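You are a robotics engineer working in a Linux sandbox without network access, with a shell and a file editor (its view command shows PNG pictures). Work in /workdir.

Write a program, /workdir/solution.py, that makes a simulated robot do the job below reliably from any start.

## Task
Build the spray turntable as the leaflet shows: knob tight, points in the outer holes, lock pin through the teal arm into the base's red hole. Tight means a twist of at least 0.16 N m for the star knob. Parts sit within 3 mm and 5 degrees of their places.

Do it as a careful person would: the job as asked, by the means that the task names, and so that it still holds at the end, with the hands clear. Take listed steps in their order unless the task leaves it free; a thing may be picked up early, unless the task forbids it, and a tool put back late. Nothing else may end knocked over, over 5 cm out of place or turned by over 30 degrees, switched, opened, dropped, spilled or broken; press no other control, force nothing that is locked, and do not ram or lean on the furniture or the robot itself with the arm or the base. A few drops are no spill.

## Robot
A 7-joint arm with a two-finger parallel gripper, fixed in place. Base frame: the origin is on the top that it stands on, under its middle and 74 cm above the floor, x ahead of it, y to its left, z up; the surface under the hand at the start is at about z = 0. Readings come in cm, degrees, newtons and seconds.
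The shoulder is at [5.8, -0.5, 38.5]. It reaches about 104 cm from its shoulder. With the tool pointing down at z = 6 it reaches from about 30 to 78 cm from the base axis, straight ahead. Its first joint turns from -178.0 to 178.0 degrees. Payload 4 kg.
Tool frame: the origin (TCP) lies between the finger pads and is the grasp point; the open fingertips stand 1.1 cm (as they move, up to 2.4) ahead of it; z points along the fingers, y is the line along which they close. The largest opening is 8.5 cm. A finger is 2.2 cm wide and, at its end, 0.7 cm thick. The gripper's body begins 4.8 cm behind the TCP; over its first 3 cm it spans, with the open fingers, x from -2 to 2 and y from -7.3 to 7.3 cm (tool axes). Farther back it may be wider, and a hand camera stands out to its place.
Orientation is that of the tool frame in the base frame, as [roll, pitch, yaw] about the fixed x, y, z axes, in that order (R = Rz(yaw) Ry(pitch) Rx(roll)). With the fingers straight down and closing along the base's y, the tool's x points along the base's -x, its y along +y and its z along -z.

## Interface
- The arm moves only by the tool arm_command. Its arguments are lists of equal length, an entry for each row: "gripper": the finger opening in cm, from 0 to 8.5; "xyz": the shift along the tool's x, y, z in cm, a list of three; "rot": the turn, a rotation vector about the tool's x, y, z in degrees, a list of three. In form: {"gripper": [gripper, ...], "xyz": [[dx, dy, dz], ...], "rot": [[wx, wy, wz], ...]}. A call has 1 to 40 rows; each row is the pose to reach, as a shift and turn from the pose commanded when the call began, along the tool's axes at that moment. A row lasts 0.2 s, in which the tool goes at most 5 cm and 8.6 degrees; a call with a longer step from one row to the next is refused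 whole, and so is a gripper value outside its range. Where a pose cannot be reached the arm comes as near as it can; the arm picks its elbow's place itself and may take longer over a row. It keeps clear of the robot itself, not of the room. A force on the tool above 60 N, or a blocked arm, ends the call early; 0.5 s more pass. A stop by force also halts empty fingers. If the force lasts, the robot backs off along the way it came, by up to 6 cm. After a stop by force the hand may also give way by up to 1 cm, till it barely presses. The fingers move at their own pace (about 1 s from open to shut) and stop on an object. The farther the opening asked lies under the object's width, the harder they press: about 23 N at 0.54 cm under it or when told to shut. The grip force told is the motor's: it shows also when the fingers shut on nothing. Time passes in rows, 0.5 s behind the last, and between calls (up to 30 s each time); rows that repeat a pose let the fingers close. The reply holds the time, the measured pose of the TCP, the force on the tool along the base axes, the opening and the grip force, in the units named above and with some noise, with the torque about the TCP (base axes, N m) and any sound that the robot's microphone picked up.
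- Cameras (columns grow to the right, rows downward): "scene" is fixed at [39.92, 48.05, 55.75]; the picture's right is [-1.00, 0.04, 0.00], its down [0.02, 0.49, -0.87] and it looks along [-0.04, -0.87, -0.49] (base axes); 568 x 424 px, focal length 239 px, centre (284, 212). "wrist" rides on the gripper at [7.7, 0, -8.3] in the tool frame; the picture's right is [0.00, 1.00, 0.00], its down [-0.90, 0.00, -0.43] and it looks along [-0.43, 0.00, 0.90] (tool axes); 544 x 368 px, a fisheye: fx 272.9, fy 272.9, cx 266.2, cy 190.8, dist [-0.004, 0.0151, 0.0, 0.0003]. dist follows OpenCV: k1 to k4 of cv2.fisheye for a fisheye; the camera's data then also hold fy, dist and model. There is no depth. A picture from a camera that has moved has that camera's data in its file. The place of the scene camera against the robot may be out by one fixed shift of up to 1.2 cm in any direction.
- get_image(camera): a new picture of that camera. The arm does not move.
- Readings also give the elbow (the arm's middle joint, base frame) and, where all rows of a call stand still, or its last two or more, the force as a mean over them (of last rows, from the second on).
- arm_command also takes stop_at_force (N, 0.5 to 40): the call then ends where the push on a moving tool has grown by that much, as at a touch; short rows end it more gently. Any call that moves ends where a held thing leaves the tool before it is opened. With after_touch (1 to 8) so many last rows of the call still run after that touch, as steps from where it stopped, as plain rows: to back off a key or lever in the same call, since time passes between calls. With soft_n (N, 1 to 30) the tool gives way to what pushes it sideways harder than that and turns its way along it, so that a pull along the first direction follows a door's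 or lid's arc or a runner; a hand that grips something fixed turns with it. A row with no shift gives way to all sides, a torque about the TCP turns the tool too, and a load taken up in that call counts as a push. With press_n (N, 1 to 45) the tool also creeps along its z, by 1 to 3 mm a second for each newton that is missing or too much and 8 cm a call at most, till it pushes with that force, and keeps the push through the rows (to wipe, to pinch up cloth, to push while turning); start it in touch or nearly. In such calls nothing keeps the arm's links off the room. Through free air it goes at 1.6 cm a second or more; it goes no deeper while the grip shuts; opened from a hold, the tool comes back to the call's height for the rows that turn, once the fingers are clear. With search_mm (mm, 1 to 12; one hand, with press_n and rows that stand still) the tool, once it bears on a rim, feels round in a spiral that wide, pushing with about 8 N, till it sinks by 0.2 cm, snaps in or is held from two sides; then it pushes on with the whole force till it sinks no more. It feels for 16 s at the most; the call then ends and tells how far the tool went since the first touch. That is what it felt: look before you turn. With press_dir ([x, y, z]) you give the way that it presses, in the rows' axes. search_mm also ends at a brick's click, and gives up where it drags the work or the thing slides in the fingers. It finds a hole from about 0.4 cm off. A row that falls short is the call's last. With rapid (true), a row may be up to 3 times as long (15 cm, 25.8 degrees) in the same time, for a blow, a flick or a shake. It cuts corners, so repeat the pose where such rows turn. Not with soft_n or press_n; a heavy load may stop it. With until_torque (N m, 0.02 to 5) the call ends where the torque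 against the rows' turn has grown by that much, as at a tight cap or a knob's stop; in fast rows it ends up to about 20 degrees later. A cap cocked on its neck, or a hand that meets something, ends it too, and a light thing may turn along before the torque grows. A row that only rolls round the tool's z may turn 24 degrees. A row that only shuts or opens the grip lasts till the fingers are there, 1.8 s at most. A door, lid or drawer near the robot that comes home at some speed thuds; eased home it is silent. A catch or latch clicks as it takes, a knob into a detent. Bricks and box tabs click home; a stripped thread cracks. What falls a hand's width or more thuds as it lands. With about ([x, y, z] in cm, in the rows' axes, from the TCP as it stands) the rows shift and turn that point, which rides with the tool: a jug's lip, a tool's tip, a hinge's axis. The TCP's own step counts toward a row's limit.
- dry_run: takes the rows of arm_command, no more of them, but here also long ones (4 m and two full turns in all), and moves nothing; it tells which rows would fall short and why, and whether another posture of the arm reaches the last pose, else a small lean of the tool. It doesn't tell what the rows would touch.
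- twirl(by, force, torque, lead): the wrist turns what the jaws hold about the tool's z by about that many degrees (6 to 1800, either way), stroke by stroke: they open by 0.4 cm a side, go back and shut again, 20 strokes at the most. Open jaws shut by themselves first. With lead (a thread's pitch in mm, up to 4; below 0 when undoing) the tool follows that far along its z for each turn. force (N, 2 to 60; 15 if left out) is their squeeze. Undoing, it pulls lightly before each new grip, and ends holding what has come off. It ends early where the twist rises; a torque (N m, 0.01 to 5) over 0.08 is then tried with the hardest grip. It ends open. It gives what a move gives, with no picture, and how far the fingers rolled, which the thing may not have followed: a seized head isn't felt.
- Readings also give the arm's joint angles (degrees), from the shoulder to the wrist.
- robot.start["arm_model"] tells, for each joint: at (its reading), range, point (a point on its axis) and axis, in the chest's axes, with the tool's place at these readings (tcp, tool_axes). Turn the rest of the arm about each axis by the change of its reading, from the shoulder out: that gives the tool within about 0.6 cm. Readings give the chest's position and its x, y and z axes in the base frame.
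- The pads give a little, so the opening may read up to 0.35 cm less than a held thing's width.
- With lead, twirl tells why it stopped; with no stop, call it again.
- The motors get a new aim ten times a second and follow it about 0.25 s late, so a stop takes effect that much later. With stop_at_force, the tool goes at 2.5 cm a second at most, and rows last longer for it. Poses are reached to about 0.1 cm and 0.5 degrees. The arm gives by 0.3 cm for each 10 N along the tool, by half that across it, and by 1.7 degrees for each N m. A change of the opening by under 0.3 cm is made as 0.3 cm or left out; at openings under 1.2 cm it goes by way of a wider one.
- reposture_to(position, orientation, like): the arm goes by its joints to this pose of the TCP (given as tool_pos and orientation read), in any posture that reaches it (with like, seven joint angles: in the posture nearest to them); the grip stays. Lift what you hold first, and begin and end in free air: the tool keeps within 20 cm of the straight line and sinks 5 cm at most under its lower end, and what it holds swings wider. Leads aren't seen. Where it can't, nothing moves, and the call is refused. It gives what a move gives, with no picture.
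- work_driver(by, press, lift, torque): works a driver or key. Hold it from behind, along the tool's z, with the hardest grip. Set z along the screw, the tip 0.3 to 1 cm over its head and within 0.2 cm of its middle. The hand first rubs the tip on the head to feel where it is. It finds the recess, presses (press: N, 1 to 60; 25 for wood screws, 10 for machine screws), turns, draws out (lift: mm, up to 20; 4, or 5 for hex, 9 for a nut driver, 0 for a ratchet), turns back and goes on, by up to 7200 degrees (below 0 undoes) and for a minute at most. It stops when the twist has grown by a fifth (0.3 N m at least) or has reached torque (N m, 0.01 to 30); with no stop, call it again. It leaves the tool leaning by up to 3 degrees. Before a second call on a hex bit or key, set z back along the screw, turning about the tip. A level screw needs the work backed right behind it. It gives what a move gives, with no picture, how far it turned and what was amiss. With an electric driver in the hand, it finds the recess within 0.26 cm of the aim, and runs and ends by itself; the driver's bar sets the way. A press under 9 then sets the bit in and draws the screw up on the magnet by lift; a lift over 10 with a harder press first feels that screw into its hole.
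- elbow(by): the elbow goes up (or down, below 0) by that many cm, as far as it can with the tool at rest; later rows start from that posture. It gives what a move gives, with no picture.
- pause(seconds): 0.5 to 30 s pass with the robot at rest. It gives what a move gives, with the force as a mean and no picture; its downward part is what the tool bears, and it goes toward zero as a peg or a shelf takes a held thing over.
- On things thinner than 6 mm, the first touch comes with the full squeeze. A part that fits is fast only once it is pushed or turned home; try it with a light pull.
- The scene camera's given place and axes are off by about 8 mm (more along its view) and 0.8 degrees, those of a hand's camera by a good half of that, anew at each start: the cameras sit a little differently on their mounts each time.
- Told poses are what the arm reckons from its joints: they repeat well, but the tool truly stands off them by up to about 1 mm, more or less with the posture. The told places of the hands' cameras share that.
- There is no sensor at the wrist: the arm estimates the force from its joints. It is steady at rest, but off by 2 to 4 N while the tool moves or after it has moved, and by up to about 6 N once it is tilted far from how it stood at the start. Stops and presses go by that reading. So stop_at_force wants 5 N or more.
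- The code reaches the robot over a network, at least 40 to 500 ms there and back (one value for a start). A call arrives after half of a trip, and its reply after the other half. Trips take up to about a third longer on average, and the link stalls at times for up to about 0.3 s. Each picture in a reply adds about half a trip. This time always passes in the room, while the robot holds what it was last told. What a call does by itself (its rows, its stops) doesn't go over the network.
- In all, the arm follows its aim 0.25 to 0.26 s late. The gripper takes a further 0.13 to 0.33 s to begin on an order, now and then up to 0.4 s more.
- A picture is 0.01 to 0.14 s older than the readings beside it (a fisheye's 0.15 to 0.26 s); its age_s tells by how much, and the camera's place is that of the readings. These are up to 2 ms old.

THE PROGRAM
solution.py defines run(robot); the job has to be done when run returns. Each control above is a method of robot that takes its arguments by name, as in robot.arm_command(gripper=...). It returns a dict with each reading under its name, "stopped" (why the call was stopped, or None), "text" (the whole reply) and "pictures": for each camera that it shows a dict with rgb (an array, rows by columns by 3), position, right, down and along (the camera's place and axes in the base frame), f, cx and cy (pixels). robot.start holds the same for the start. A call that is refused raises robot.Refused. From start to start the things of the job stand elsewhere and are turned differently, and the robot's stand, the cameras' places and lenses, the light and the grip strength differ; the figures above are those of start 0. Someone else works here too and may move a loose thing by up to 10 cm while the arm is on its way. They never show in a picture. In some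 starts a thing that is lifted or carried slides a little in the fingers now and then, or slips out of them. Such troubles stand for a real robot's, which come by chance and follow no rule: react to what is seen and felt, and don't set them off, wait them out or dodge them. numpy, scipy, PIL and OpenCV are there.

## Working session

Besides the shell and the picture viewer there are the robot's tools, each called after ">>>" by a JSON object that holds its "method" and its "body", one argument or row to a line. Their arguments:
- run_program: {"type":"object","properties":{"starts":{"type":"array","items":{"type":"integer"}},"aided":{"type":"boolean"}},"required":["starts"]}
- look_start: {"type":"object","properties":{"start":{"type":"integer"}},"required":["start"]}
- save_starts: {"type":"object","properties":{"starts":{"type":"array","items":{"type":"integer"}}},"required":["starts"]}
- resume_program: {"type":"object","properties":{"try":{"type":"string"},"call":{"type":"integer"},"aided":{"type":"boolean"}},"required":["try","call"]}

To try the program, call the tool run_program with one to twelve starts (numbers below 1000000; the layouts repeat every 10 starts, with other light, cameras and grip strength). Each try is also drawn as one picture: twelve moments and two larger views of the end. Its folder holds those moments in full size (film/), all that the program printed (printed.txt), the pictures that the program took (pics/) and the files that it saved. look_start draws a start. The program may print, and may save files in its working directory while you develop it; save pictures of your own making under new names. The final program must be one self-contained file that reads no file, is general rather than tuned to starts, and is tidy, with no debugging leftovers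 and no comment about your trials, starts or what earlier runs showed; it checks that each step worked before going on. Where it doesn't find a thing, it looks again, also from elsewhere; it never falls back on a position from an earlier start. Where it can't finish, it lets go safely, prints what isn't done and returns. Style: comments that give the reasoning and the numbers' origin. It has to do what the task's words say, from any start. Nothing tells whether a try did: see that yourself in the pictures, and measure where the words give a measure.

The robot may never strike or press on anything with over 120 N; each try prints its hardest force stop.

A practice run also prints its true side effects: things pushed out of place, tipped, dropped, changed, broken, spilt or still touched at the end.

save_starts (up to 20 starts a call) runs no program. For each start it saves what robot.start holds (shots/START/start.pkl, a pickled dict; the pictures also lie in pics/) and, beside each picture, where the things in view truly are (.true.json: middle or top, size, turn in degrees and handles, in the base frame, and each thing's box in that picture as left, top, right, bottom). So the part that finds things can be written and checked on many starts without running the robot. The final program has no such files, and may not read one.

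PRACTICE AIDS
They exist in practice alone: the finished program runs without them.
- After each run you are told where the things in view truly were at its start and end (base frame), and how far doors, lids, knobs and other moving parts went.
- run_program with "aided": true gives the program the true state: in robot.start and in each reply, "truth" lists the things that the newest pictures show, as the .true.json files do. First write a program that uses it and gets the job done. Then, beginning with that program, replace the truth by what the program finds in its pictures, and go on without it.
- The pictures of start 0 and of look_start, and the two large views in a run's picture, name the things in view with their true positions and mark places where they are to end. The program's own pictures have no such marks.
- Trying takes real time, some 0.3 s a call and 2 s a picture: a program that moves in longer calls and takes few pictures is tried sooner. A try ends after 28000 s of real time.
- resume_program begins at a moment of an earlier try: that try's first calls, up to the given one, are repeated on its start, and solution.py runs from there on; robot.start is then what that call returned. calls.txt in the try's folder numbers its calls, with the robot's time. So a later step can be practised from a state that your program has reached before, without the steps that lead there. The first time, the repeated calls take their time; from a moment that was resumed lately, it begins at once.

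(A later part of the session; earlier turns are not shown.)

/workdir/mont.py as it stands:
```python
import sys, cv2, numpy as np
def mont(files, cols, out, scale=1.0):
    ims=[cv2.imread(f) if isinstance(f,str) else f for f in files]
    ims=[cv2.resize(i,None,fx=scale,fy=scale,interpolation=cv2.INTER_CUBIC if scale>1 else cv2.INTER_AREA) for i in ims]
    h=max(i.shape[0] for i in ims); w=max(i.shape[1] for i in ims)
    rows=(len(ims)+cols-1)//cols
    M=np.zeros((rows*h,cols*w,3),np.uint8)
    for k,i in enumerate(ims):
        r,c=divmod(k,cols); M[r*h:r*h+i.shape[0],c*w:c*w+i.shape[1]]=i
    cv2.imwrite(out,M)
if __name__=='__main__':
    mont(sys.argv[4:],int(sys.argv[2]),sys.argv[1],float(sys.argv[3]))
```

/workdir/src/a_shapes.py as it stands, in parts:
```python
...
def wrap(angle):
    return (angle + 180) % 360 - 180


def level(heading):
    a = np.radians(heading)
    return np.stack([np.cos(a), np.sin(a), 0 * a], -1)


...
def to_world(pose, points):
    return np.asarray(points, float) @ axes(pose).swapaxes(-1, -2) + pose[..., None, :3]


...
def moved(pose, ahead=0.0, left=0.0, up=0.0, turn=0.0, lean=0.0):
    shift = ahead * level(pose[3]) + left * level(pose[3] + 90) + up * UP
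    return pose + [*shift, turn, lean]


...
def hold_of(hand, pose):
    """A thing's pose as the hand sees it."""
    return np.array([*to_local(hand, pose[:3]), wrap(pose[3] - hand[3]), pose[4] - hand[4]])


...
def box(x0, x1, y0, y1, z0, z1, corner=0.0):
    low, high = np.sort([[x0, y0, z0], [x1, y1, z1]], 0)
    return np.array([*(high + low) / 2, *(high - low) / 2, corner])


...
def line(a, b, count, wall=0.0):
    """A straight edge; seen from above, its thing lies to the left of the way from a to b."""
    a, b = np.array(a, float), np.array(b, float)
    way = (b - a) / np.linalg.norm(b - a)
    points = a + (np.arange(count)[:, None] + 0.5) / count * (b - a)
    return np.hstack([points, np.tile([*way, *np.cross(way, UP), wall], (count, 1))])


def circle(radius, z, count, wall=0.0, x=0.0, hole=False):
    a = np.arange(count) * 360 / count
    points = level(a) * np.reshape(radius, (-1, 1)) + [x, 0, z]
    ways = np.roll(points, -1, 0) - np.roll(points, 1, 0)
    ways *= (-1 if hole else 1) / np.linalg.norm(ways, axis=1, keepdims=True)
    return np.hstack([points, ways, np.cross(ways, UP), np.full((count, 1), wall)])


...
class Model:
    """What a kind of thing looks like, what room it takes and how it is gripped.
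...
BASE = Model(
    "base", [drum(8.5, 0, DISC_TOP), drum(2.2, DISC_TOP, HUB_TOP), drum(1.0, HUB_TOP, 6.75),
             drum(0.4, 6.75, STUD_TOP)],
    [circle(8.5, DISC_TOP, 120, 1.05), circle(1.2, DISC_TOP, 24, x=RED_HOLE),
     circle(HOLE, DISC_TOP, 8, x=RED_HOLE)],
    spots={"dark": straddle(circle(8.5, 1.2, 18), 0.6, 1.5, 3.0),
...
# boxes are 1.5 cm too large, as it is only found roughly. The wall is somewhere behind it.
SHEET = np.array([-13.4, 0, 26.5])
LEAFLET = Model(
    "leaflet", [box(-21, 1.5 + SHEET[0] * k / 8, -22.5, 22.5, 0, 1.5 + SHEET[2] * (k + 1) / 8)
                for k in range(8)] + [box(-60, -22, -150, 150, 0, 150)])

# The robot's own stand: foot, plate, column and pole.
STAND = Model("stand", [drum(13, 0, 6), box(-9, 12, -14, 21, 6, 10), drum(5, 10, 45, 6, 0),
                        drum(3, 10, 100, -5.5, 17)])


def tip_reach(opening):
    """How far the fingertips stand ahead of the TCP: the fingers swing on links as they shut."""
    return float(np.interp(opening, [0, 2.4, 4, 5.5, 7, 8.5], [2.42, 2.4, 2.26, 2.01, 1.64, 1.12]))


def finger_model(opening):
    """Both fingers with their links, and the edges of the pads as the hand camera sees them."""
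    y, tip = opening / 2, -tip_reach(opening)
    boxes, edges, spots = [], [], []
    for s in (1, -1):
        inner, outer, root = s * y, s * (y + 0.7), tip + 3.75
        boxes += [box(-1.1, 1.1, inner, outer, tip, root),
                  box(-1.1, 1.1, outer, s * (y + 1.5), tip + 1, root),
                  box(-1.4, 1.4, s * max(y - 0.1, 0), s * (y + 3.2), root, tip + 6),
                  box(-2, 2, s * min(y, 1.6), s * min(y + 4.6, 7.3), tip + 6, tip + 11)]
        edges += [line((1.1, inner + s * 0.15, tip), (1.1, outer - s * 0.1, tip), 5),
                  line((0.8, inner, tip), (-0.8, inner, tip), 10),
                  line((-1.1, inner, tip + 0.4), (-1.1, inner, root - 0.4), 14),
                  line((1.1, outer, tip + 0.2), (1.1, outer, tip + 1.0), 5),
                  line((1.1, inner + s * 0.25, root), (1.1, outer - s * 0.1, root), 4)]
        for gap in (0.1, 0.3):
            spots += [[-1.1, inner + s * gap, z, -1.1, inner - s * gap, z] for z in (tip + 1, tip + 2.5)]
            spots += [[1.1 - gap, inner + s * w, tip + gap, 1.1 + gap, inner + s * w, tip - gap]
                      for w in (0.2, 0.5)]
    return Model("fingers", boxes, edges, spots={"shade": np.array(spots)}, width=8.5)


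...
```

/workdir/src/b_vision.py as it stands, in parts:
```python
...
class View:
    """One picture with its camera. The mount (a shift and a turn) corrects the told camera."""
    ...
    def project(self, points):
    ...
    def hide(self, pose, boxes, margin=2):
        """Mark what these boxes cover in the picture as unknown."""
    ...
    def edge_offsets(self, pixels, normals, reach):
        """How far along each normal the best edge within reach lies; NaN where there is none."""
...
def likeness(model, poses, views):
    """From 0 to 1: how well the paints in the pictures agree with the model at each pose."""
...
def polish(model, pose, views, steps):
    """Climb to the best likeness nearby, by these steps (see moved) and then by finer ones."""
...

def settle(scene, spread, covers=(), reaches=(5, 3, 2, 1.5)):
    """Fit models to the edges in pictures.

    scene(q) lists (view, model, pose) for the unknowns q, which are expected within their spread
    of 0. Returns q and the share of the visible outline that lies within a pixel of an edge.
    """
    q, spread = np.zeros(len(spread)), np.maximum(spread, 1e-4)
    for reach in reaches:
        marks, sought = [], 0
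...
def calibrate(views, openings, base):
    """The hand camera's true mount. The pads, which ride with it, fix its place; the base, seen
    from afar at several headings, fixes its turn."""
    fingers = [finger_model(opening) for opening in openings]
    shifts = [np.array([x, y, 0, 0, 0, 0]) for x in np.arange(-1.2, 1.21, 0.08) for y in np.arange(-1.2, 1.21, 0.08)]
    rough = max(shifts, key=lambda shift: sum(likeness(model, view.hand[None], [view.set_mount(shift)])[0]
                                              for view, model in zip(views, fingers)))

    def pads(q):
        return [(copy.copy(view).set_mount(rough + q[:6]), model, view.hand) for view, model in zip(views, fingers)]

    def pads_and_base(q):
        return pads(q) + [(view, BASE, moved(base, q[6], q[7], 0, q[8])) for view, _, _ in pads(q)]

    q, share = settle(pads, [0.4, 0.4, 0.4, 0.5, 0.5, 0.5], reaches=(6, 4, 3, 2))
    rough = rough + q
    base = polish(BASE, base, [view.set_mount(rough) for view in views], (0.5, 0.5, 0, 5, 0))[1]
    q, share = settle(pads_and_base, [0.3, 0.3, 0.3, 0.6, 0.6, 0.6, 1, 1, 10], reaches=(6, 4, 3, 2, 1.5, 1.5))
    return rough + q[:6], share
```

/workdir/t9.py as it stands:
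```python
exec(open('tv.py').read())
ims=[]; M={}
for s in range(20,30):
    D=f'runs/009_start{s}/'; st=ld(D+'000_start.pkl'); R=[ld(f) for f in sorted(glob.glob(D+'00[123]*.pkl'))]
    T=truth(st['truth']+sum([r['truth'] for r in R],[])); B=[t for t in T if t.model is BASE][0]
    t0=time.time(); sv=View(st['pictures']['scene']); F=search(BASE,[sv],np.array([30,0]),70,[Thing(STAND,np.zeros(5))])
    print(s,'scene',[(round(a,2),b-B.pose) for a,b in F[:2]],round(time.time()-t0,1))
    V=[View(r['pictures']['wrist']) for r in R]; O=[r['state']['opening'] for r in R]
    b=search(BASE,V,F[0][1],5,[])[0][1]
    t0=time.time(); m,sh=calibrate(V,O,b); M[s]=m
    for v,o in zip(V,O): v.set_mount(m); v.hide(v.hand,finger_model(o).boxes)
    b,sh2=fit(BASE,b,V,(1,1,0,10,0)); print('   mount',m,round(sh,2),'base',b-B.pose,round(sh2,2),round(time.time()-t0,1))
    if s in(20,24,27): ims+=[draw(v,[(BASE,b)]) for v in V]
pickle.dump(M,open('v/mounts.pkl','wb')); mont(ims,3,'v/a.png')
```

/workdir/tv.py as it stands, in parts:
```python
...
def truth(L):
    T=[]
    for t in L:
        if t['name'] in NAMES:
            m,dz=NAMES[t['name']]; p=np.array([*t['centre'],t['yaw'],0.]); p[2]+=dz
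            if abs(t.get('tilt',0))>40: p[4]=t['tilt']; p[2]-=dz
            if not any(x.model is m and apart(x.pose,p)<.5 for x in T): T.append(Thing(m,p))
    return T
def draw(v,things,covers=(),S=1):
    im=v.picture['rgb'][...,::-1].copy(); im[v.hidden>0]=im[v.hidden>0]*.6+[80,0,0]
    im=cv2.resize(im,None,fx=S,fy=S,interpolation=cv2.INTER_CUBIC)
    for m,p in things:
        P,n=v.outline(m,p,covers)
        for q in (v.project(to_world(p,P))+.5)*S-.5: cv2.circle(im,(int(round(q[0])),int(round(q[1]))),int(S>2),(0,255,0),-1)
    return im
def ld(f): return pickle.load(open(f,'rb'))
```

View /workdir/v/a.png

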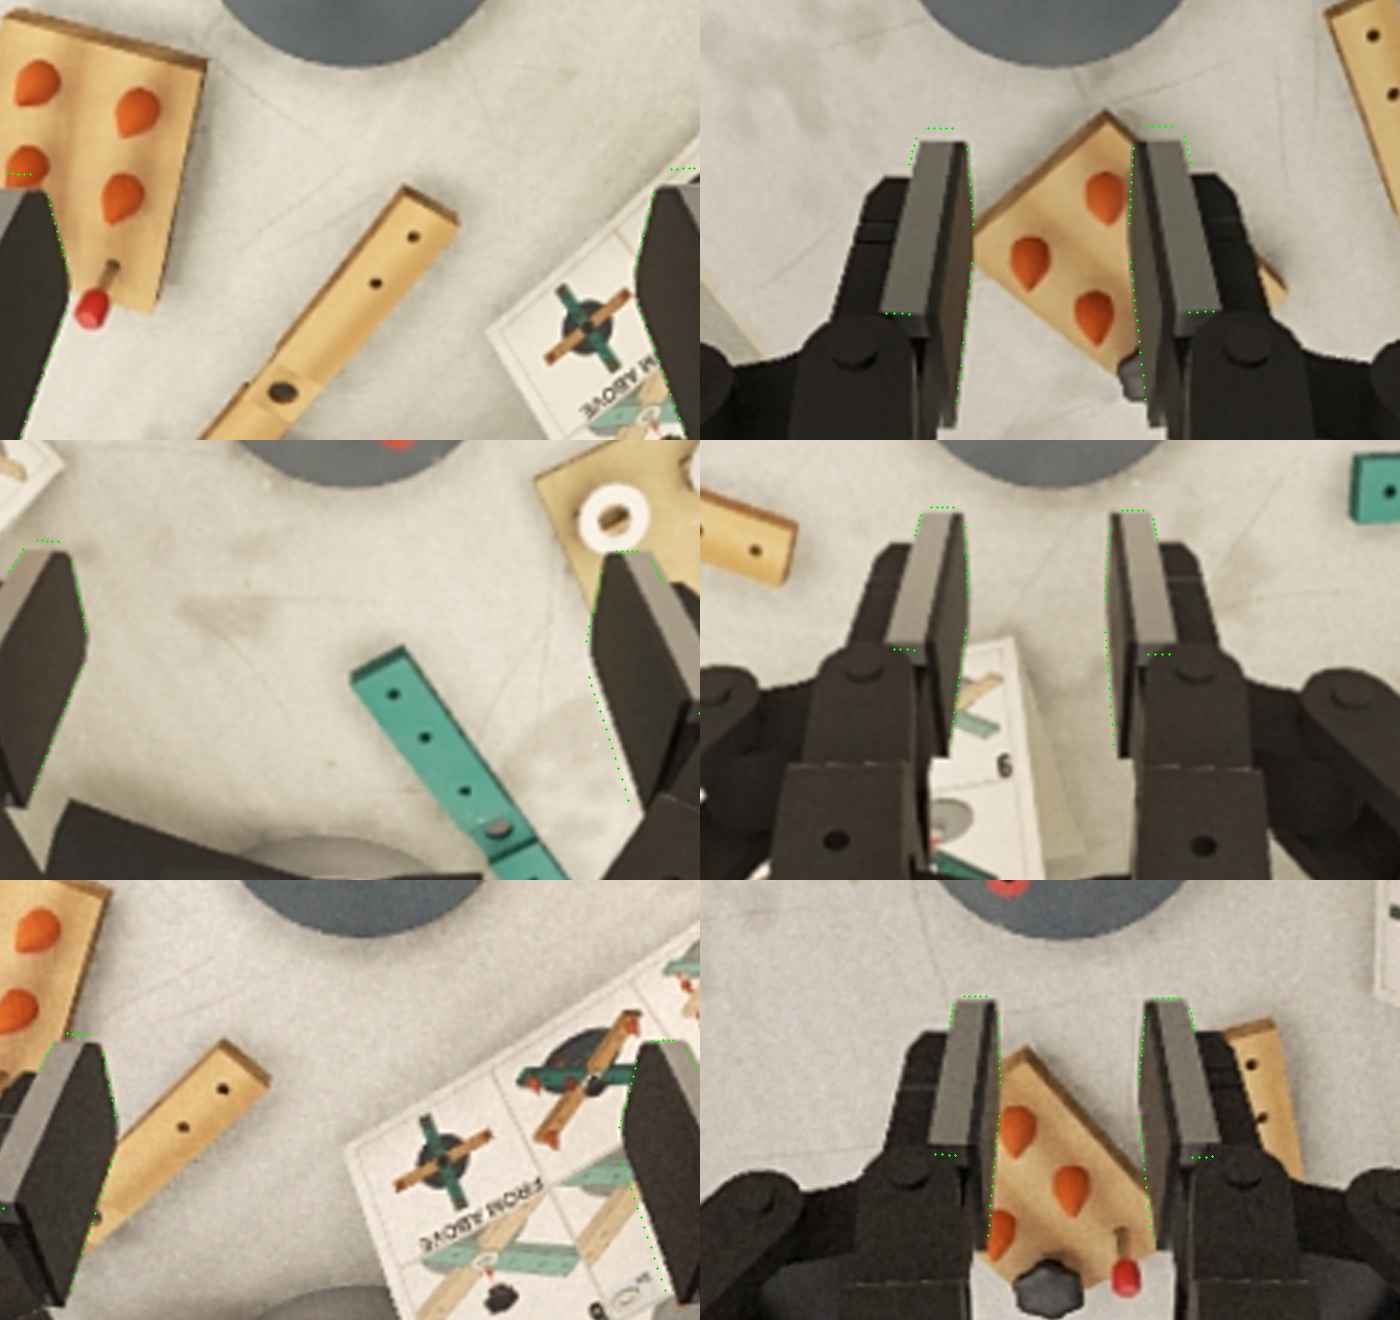

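```bash
cd /workdir && cat > t11.py <<'E'
exec(open('tv.py').read())
S={20:[0.05,-0.29,0.65,0.27,-0.16,0.35],21:[-0.22,-0.19,-0.26,0.03,-0.16,0.07],22:[0.08,-0.13,-0.17,-0.5,-0.25,-0.16],23:[-0.23,-0.2,0.27,-0.21,-0.43,0.61],24:[0.34,0.48,-1.23,-0.22,-0.57,0.22],25:[0.25,0.18,-0.07,-0.17,0.17,-0.09],26:[0.09,-0.18,0.02,-0.28,-0.15,-0.36],27:[-0.16,-0.29,-0.95,-0.28,-0.55,-0.03],28:[-0.28,0.42,-0.57,-0.21,-0.11,0.54],29:[-0.1,-0.,0.22,0.12,0.45,-0.26]}
pickle.dump({k:np.array(v) for k,v in S.items()},open('v/sift.pkl','wb'))
ims=[]
for s in (20,21,23,24,25,28):
    D=f'runs/009_start{s}/'; r=ld(glob.glob(D+'003*.pkl')[0]); v=View(r['pictures']['wrist'],np.array(S[s])); o=r['state']['opening']
    print(s,o,v.hand,r['state']['tool_pos'])
    c=(v.project(to_world(v.hand,[[0,0,-.5]]))[0]*4).astype(int)
    ims.append(draw(v,[(finger_model(o),v.hand)],S=4)[c[1]-220:c[1]+220,c[0]-260:c[0]+260])
mont(ims,3,'v/a.png')
E
python3 t11.py
```

```text
20 2.45 [ 51.88 -11.7   35.02 -73.96   9.89] [51.9, -11.69, 35.03]
21 2.45 [ 34.97  30.07  34.93 -13.87   9.92] [34.99, 30.04, 34.94]
23 2.43 [ 45.57 -12.04  35.05 -76.66  10.05] [45.55, -12.07, 35.04]
24 2.44 [ 44.07  15.1   34.97 -38.51  10.24] [44.1, 15.05, 35.08]
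25 2.43 [ 45.04  -4.72  35.02 -67.21   9.96] [45.05, -4.76, 35.01]
28 2.45 [ 44.71  -2.37  34.94 -63.61   9.86] [44.73, -2.36, 34.92]
```

View /workdir/v/a.png

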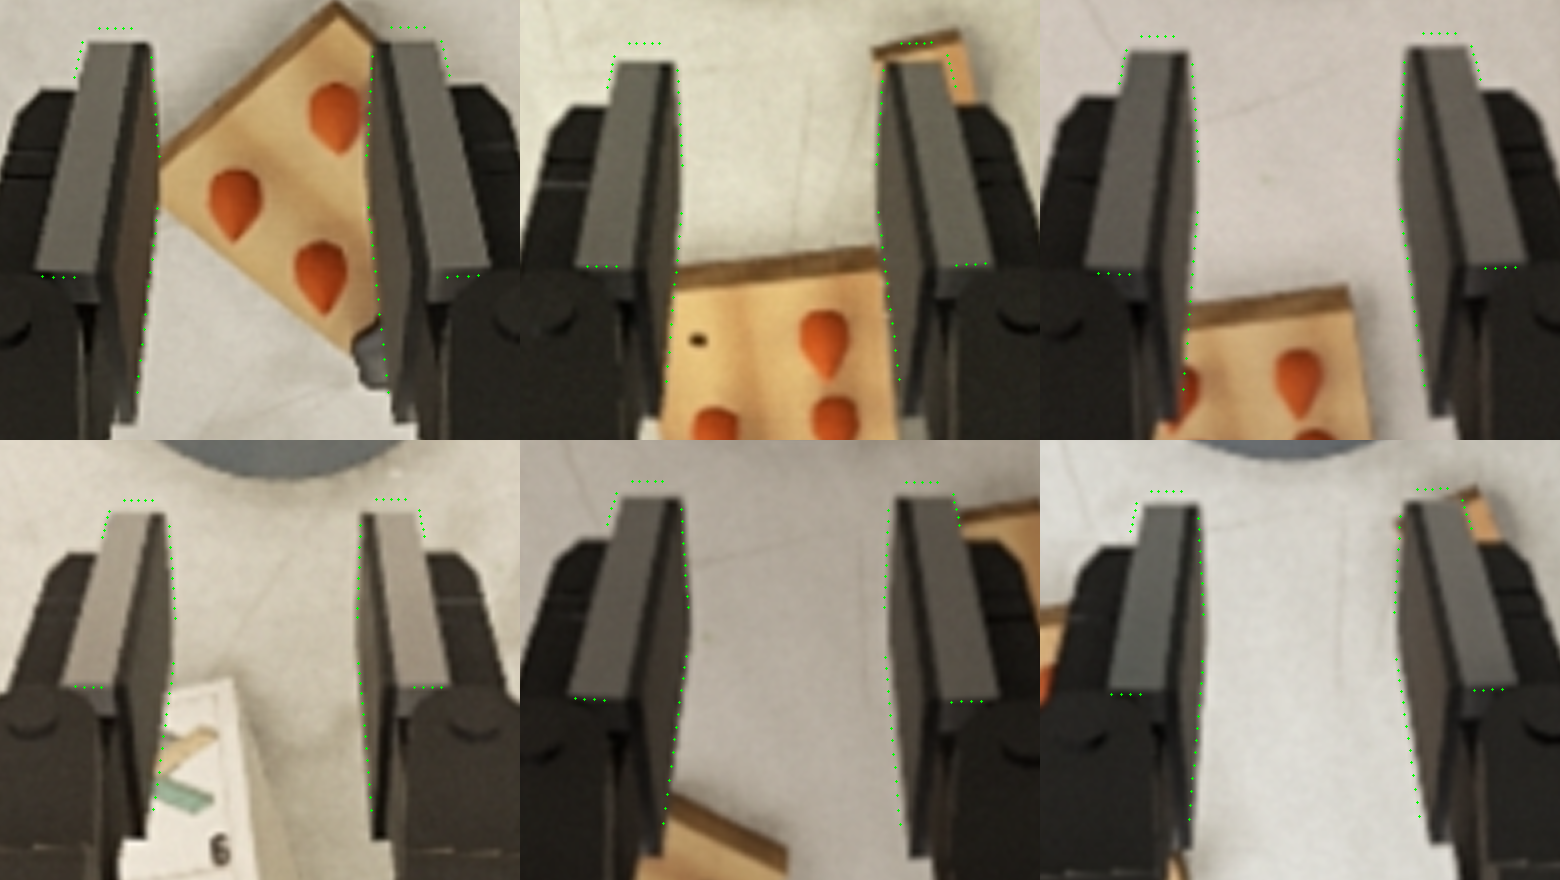

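```bash
cd /workdir && cat > t12.py <<'E'
exec(open('tv.py').read())
S=ld('v/sift.pkl'); V=[]
for s in (20,21,23,25,28,29,24):
    for f in sorted(glob.glob(f'runs/009_start{s}/00[123]*.pkl')):
        r=ld(f); V.append((View(r['pictures']['wrist'],S[s]),r['state']['opening']))
def pad(o,x):
    y,tip=o/2,-tip_reach(o); E=[]
    for s in (1,-1):
        inner=s*(y+x[0]); outer=s*(y+.7+x[1]); root=tip+3.75+x[2]; t=tip+x[3]; a=1.1+x[4]; b=-1.1+x[5]; t2=tip+x[6]
        E+=[line((a, inner + s * 0.1, t), (a, outer - s * 0.1, t), 8),
            line((0.7, inner, t2), (-0.8, inner, t2), 10),
            line((b, inner, t + 0.4), (b, inner, root - 0.2), 14),
            line((a, outer, t + 0.1), (a, outer, t + .7), 5),
            line((a, inner + s * 0.25, root), (a, outer - s * 0.1, root), 5)]
    return np.vstack(E)
from scipy.optimize import least_squares
def go(V,x,free):
  for reach in (4,2,1.5):
    O=[]
    for v,o in V:
        E=pad(o,x); uv=v.project(to_world(v.hand,E[:,:3])); w=v.project(to_world(v.hand,E[:,:3]+.01*E[:,3:6]))-uv; n=w[:,::-1]*[1,-1]/np.linalg.norm(w,axis=1)[:,None]
        off=v.edge_offsets(uv,n,reach); ok=~np.isnan(off); O.append((ok,n[ok],((uv*n).sum(1)+off)[ok]))
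    def full(z): y=x.copy(); y[free]=z; return y
    def res(z): return np.concatenate([(v.project(to_world(v.hand,pad(o,full(z))[ok,:3]))*n).sum(1)-e for (v,o),(ok,n,e) in zip(V,O)])
    r=least_squares(res,x[free],loss='cauchy',f_scale=.7); x=full(r.x)
  return x,np.median(abs(r.fun))
x0=np.array([0,0,0,.35,0,0,0.])
for free in ([0,1,2,3,4,5,6],[0,1,2,3,6],[1,2,3]):
    print(go(V,x0,free))
for k in range(3): print(V[k][1],go(V[k::3],x0,[0,1,2,3,6]))
x,_=go(V,x0,[0,1,2,3,6]); ims=[]
for v,o in V[:3]+V[9:12]:
    m=Model('f',[],[pad(o,x)]); ims.append(draw(v,[(m,v.hand)],S=4)[860:1360,560:1600])
mont(ims,2,'v/a.png',.8)
E
python3 t12.py
```

```text
(array([ 0.  , -0.05, -0.  ,  0.35,  0.03,  0.07,  0.05]), np.float64(0.46022997936833576))
(array([ 0.02, -0.03, -0.03,  0.31,  0.  ,  0.  , -0.  ]), np.float64(0.4731626080583311))
(array([ 0.  , -0.03, -0.03,  0.31,  0.  ,  0.  ,  0.  ]), np.float64(0.489602447156102))
8.53 (array([ 0.03, -0.02, -0.01,  0.32,  0.  ,  0.  , -0.02]), np.float64(0.4702752774109058))
5.51 (array([ 0.03, -0.02, -0.04,  0.3 ,  0.  ,  0.  , -0.04]), np.float64(0.401889125436071))
2.45 (array([ 0.01, -0.05, -0.04,  0.3 ,  0.  ,  0.  , -0.06]), np.float64(0.41654653315012524))
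```

View /workdir/v/a.png

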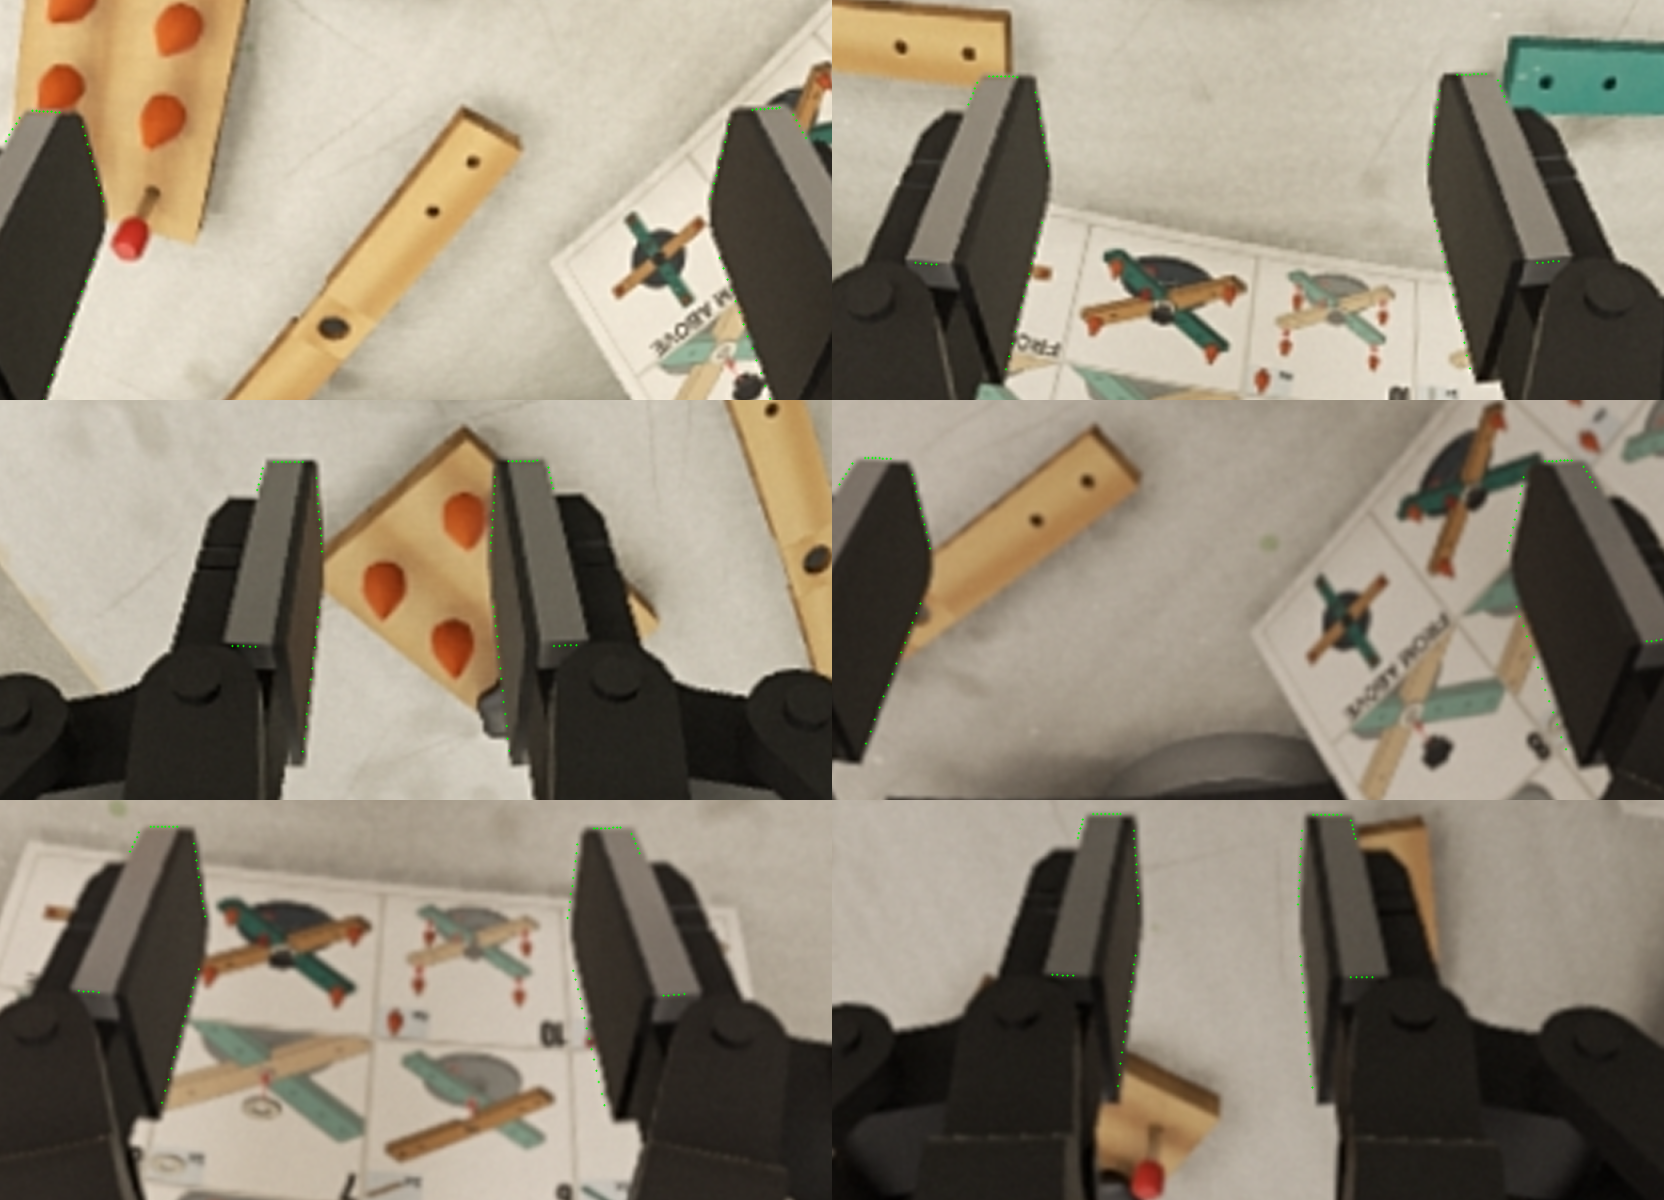

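```bash
cd /workdir && python3 - <<'E'
s=open('src/a_shapes.py').read()
a=s.index("        edges += [line((1.1, inner + s * 0.15"); b=s.index('    return Model("fingers"')
s=s[:a]+'''        # The pad's corner is rounded, so its side ends 0.3 cm short of the tip.
        edges += [line((1.1, inner + s * 0.1, end), (1.1, outer - s * 0.1, end), 8),
                  line((0.7, inner, tip), (-0.8, inner, tip), 10),
                  line((-1.1, inner, end + 0.4), (-1.1, inner, root - 0.2), 14),
                  line((1.1, outer, end + 0.1), (1.1, outer, end + 0.7), 5),
                  line((1.1, inner + s * 0.25, root), (1.1, outer - s * 0.1, root), 5)]
        for gap in (0.08, 0.2):
            spots += [[-1.1, inner + s * gap, z, -1.1, inner - s * gap, z] for z in (tip + 1, tip + 2.5)]
            spots += [[1.1 - gap, inner + s * w, end + gap, 1.1 + gap, inner + s * w, end - gap]
                      for w in (0.15, 0.4)]
'''+s[b:]
s=s.replace("inner, outer, root = s * y, s * (y + 0.7), tip + 3.75","inner, outer, end, root = s * (y + 0.02), s * (y + 0.67), tip + 0.31, tip + 3.72")
s=s.replace("boxes, edges, spots = [], [], []","boxes, edges, spots = [box(-3.8, 3.8, -4.3, 4.3, 7.8, 14)], [], []")
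s=s.replace('"""Both fingers with their links, and','"""The palm and both fingers with their links, and')
open('src/a_shapes.py','w').write(s)
s=open('src/b_vision.py').read()
a=s.index("    shifts = [np.array([x, y, 0"); b=s.index("    def pads(q):")
s=s[:a]+'''    # A shift of the camera looks like the opposite shift of the fingers.
    ticks = np.arange(-1.3, 1.31, 0.07)
    shifts = np.array(list(itertools.product(ticks, ticks, np.arange(-1.8, 1.81, 0.3))))
    scores = sum(likeness(model, view.hand - np.pad(shifts @ view.told.T, ((0, 0), (0, 2))), [view])
                 for view, model in zip(views, fingers))
    rough = np.array([*shifts[scores.argmax()], 0, 0, 0])

'''+s[b:]
s=s.replace("q, share = settle(pads, [0.4, 0.4, 0.4, 0.5, 0.5, 0.5], reaches=(6, 4, 3, 2))","q, share = settle(pads, [0.4, 0.4, 0.6, 0.5, 0.5, 0.5], reaches=(5, 4, 3, 2))")
s=s.replace("q, share = settle(pads_and_base, [0.3, 0.3, 0.3, 0.6, 0.6, 0.6, 1, 1, 10], reaches=(6, 4, 3, 2, 1.5, 1.5))","q, _ = settle(pads_and_base, [0.4, 0.4, 0.4, 0.8, 0.8, 0.8, 1, 1, 10], reaches=(6, 4, 3, 2, 1.5, 1.5))")
open('src/b_vision.py','w').write(s)
s=open('t9.py').read()
s=s.replace("    print(s,'scene'","    0 and print(s,'scene'").replace("print('   mount',m,","print(s,'mount',m-ld('v/sift.pkl')[s],").replace("b-B.pose,round(sh2","wrap(b-B.pose),round(sh2")
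open('t9.py','w').write(s)
E
python3 t9.py
```

```text
20 mount [-0.    0.01 -0.06 -0.03  0.01  0.16] 0.97 base [ 0.08 -0.05  0.   -0.49  0.  ] 1.0 0.2
21 mount [ 0.02 -0.07  0.02 -0.1  -0.03  0.05] 0.96 base [ 0.03  0.09 -0.    0.02 -0.  ] 1.0 0.2
22 mount [-0.12  0.05  0.01  0.03  0.18 -0.21] 0.99 base [ 0.06  0.03 -0.    0.25  0.  ] 1.0 0.2
23 mount [ 0.    0.03  0.04  0.02  0.02 -0.02] 0.96 base [ 0.14 -0.06 -0.   -0.26 -0.  ] 1.0 0.2
24 mount [ 0.01 -0.    0.04 -0.01  0.05 -0.14] 1.0 base [ 0.03  0.01 -0.    0.83 -0.  ] 1.0 0.2
25 mount [-0.06 -0.    0.05 -0.01  0.07  0.04] 1.0 base [ 0.05  0.01 -0.    0.37  0.  ] 1.0 0.2
26 mount [ 0.07 -0.07 -0.05 -0.15 -0.08  0.1 ] 0.96 base [ 0.01  0.07 -0.    0.11  0.  ] 1.0 0.2
27 mount [-0.08 -0.02 -0.05 -0.05  0.11  0.03] 0.99 base [ 0.09  0.01  0.    0.2  -0.  ] 1.0 0.2
28 mount [-0.07  0.01  0.   -0.02  0.08  0.01] 0.98 base [-0.07 -0.05 -0.    0.33  0.  ] 1.0 0.2
29 mount [-0.01  0.01  0.03 -0.02  0.03  0.03] 0.98 base [ 0.02  0.05 -0.    0.49 -0.  ] 1.0 0.2
```

```bash
cd /workdir && python3 - <<'E'
s=open('src/a_shapes.py').read()
a=s.index("SHEET = np.array"); b=s.index("# The robot's own stand")
s=s[:a]+'''SHEET = np.array([-13.4, 0, 26.5])


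def sheet_spots():
    def spot(across, rise):
        return [*(SHEET * rise + [0, across, 0])]

    pairs = []
    for gap in (1.5, 3.5):
        pairs += [spot(y, gap / 25) + [gap, y, 0] for y in np.linspace(-17, 17, 10)]
        pairs += [spot(y, 1 - gap / 25) + spot(y, 1 + gap / 25) for y in np.linspace(-17, 17, 5)]
        pairs += [spot(s * (20 - gap), r) + spot(s * (21 + gap), r) for s in (1, -1) for r in np.linspace(0.1, 0.9, 7)]
    return np.array(pairs + [spot(y, r) + [5, y, 0] for y in np.linspace(-15, 15, 5) for r in (0.3, 0.5, 0.7)])


LEAFLET = Model(
    "leaflet", [box(-21, 1.5 + SHEET[0] * k / 8, -22.5, 22.5, 0, 1.5 + SHEET[2] * (k + 1) / 8)
                for k in range(8)] + [box(-60, -22, -150, 150, 0, 150)],
    spots={"print": sheet_spots()})

'''+s[b:]
open('src/a_shapes.py','w').write(s)
s=open('src/b_vision.py').read()
a=s.index("def settle(")
s=s[:a]+'''def find_leaflet(views, base):
    """The leaflet stands near the work and faces it."""
    poses = np.array([[*(base[:3] + level(side) * distance), side + 180 + turn, 0]
                      for distance in np.arange(11, 45, 2.0) for side in np.arange(0, 360, 120 / distance)
                      for turn in range(-48, 49, 8)])
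    scores = likeness(LEAFLET, poses, views)
    return polish(LEAFLET, poses[scores.argmax()], views, (1.5, 1.5, 0, 5, 0))


'''+s[a:]
open('src/b_vision.py','w').write(s)
E
cat > t13.py <<'E'
exec(open('tv.py').read())
M=ld('v/mounts.pkl'); ims=[]
for s in range(20,30):
    D=f'runs/009_start{s}/'; st=ld(D+'000_start.pkl'); R=[ld(f) for f in sorted(glob.glob(D+'00[123]*.pkl'))]
    TT=st['truth']+sum([r['truth'] for r in R],[]); T=truth(TT); B=[t for t in T if t.model is BASE][0]
    L=[t for t in TT if t['name']=='leaflet'][0]; lp=moved(np.array([*L['centre'][:2],0,L['yaw']-90,0]),19.3/2)
    V=[View(r['pictures']['wrist'],M[s]) for r in R]; sv=View(st['pictures']['scene'])
    for v,r in zip(V,R): v.hide(v.hand,finger_model(r['state']['opening']).boxes)
    for v in V+[sv]: v.hide(np.zeros(5),STAND.boxes[1:])
    t0=time.time()
    for W in (V,V+[sv]):
        sc,p=find_leaflet(W,B.pose); print(s,round(sc,2),hold_of(lp,p),end=' ')
    print(round(time.time()-t0,1),hold_of(lp,B.pose)[:2])
    if s in (21,24,27):
        for v in V[::2]+[sv]:
            im=np.uint8(v.picture['rgb'][...,::-1]*(.4+.6*v.paints['print'][...,None]))
            for q,c in ((lp,(0,0,255)),(p,(0,255,0))):
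                for k,(a,b) in enumerate((([0,-21,0],[0,21,0]),([0,-21,0],SHEET+[0,-21,0]),([0,21,0],SHEET+[0,21,0]),(SHEET+[0,21,0],SHEET+[0,-21,0]))):
                    for u in v.project(to_world(q,line(a,b,30)[:,:3])).clip(-9,999): cv2.circle(im,(int(u[0]),int(u[1])),1,c,-1)
            ims.append(im)
mont(ims,3,'v/a.png',.9)
E
python3 t13.py
```

```text
20 0.88 [ 1.13  0.12  0.   -1.65  0.  ] 20 0.69 [0.61 1.52 0.   5.85 0.  ] 1.4 [24.66  6.57]
21 0.87 [ 0.88  0.1   0.   -2.16  0.  ] 21 0.68 [1.65 0.45 0.   1.59 0.  ] 1.3 [16.89 10.19]
22 0.82 [0.01 0.26 0.   2.5  0.  ] 22 0.76 [-0.02  0.32  0.    3.75  0.  ] 1.4 [13.66 -4.94]
23 0.77 [ 0.55  0.04  0.   -0.06  0.  ] 23 0.57 [-0.42  7.97  0.    6.67  0.  ] 1.3 [17.02 -0.2 ]
24 0.83 [ 0.91 -3.62  0.   -3.69  0.  ] 24 0.66 [ 0.19 -3.59  0.   -6.1   0.  ] 1.3 [ 17.21 -27.88]
25 0.84 [ 0.43 -1.01  0.   -3.    0.  ] 25 0.79 [0.51 0.47 0.   0.75 0.  ] 1.4 [15.79  1.02]
26 0.84 [ 0.62 -0.4   0.   -2.75  0.  ] 26 0.67 [ 1.   -0.06  0.   -1.5   0.  ] 1.3 [22.12  5.97]
27 0.87 [0.27 0.31 0.   2.43 0.  ] 27 0.83 [0.31 0.63 0.   3.68 0.  ] 1.3 [18.15  6.86]
28 0.83 [ 0.81  0.3   0.   -1.8   0.  ] 28 0.57 [ 0.43  0.32  0.   -1.8   0.  ] 1.4 [18.22  7.86]
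29 0.9 [ 0.77 -0.06  0.   -1.2   0.  ] 29 0.65 [ 0.84 -0.12  0.   -1.2   0.  ] 1.3 [20.01 -2.5 ]
```

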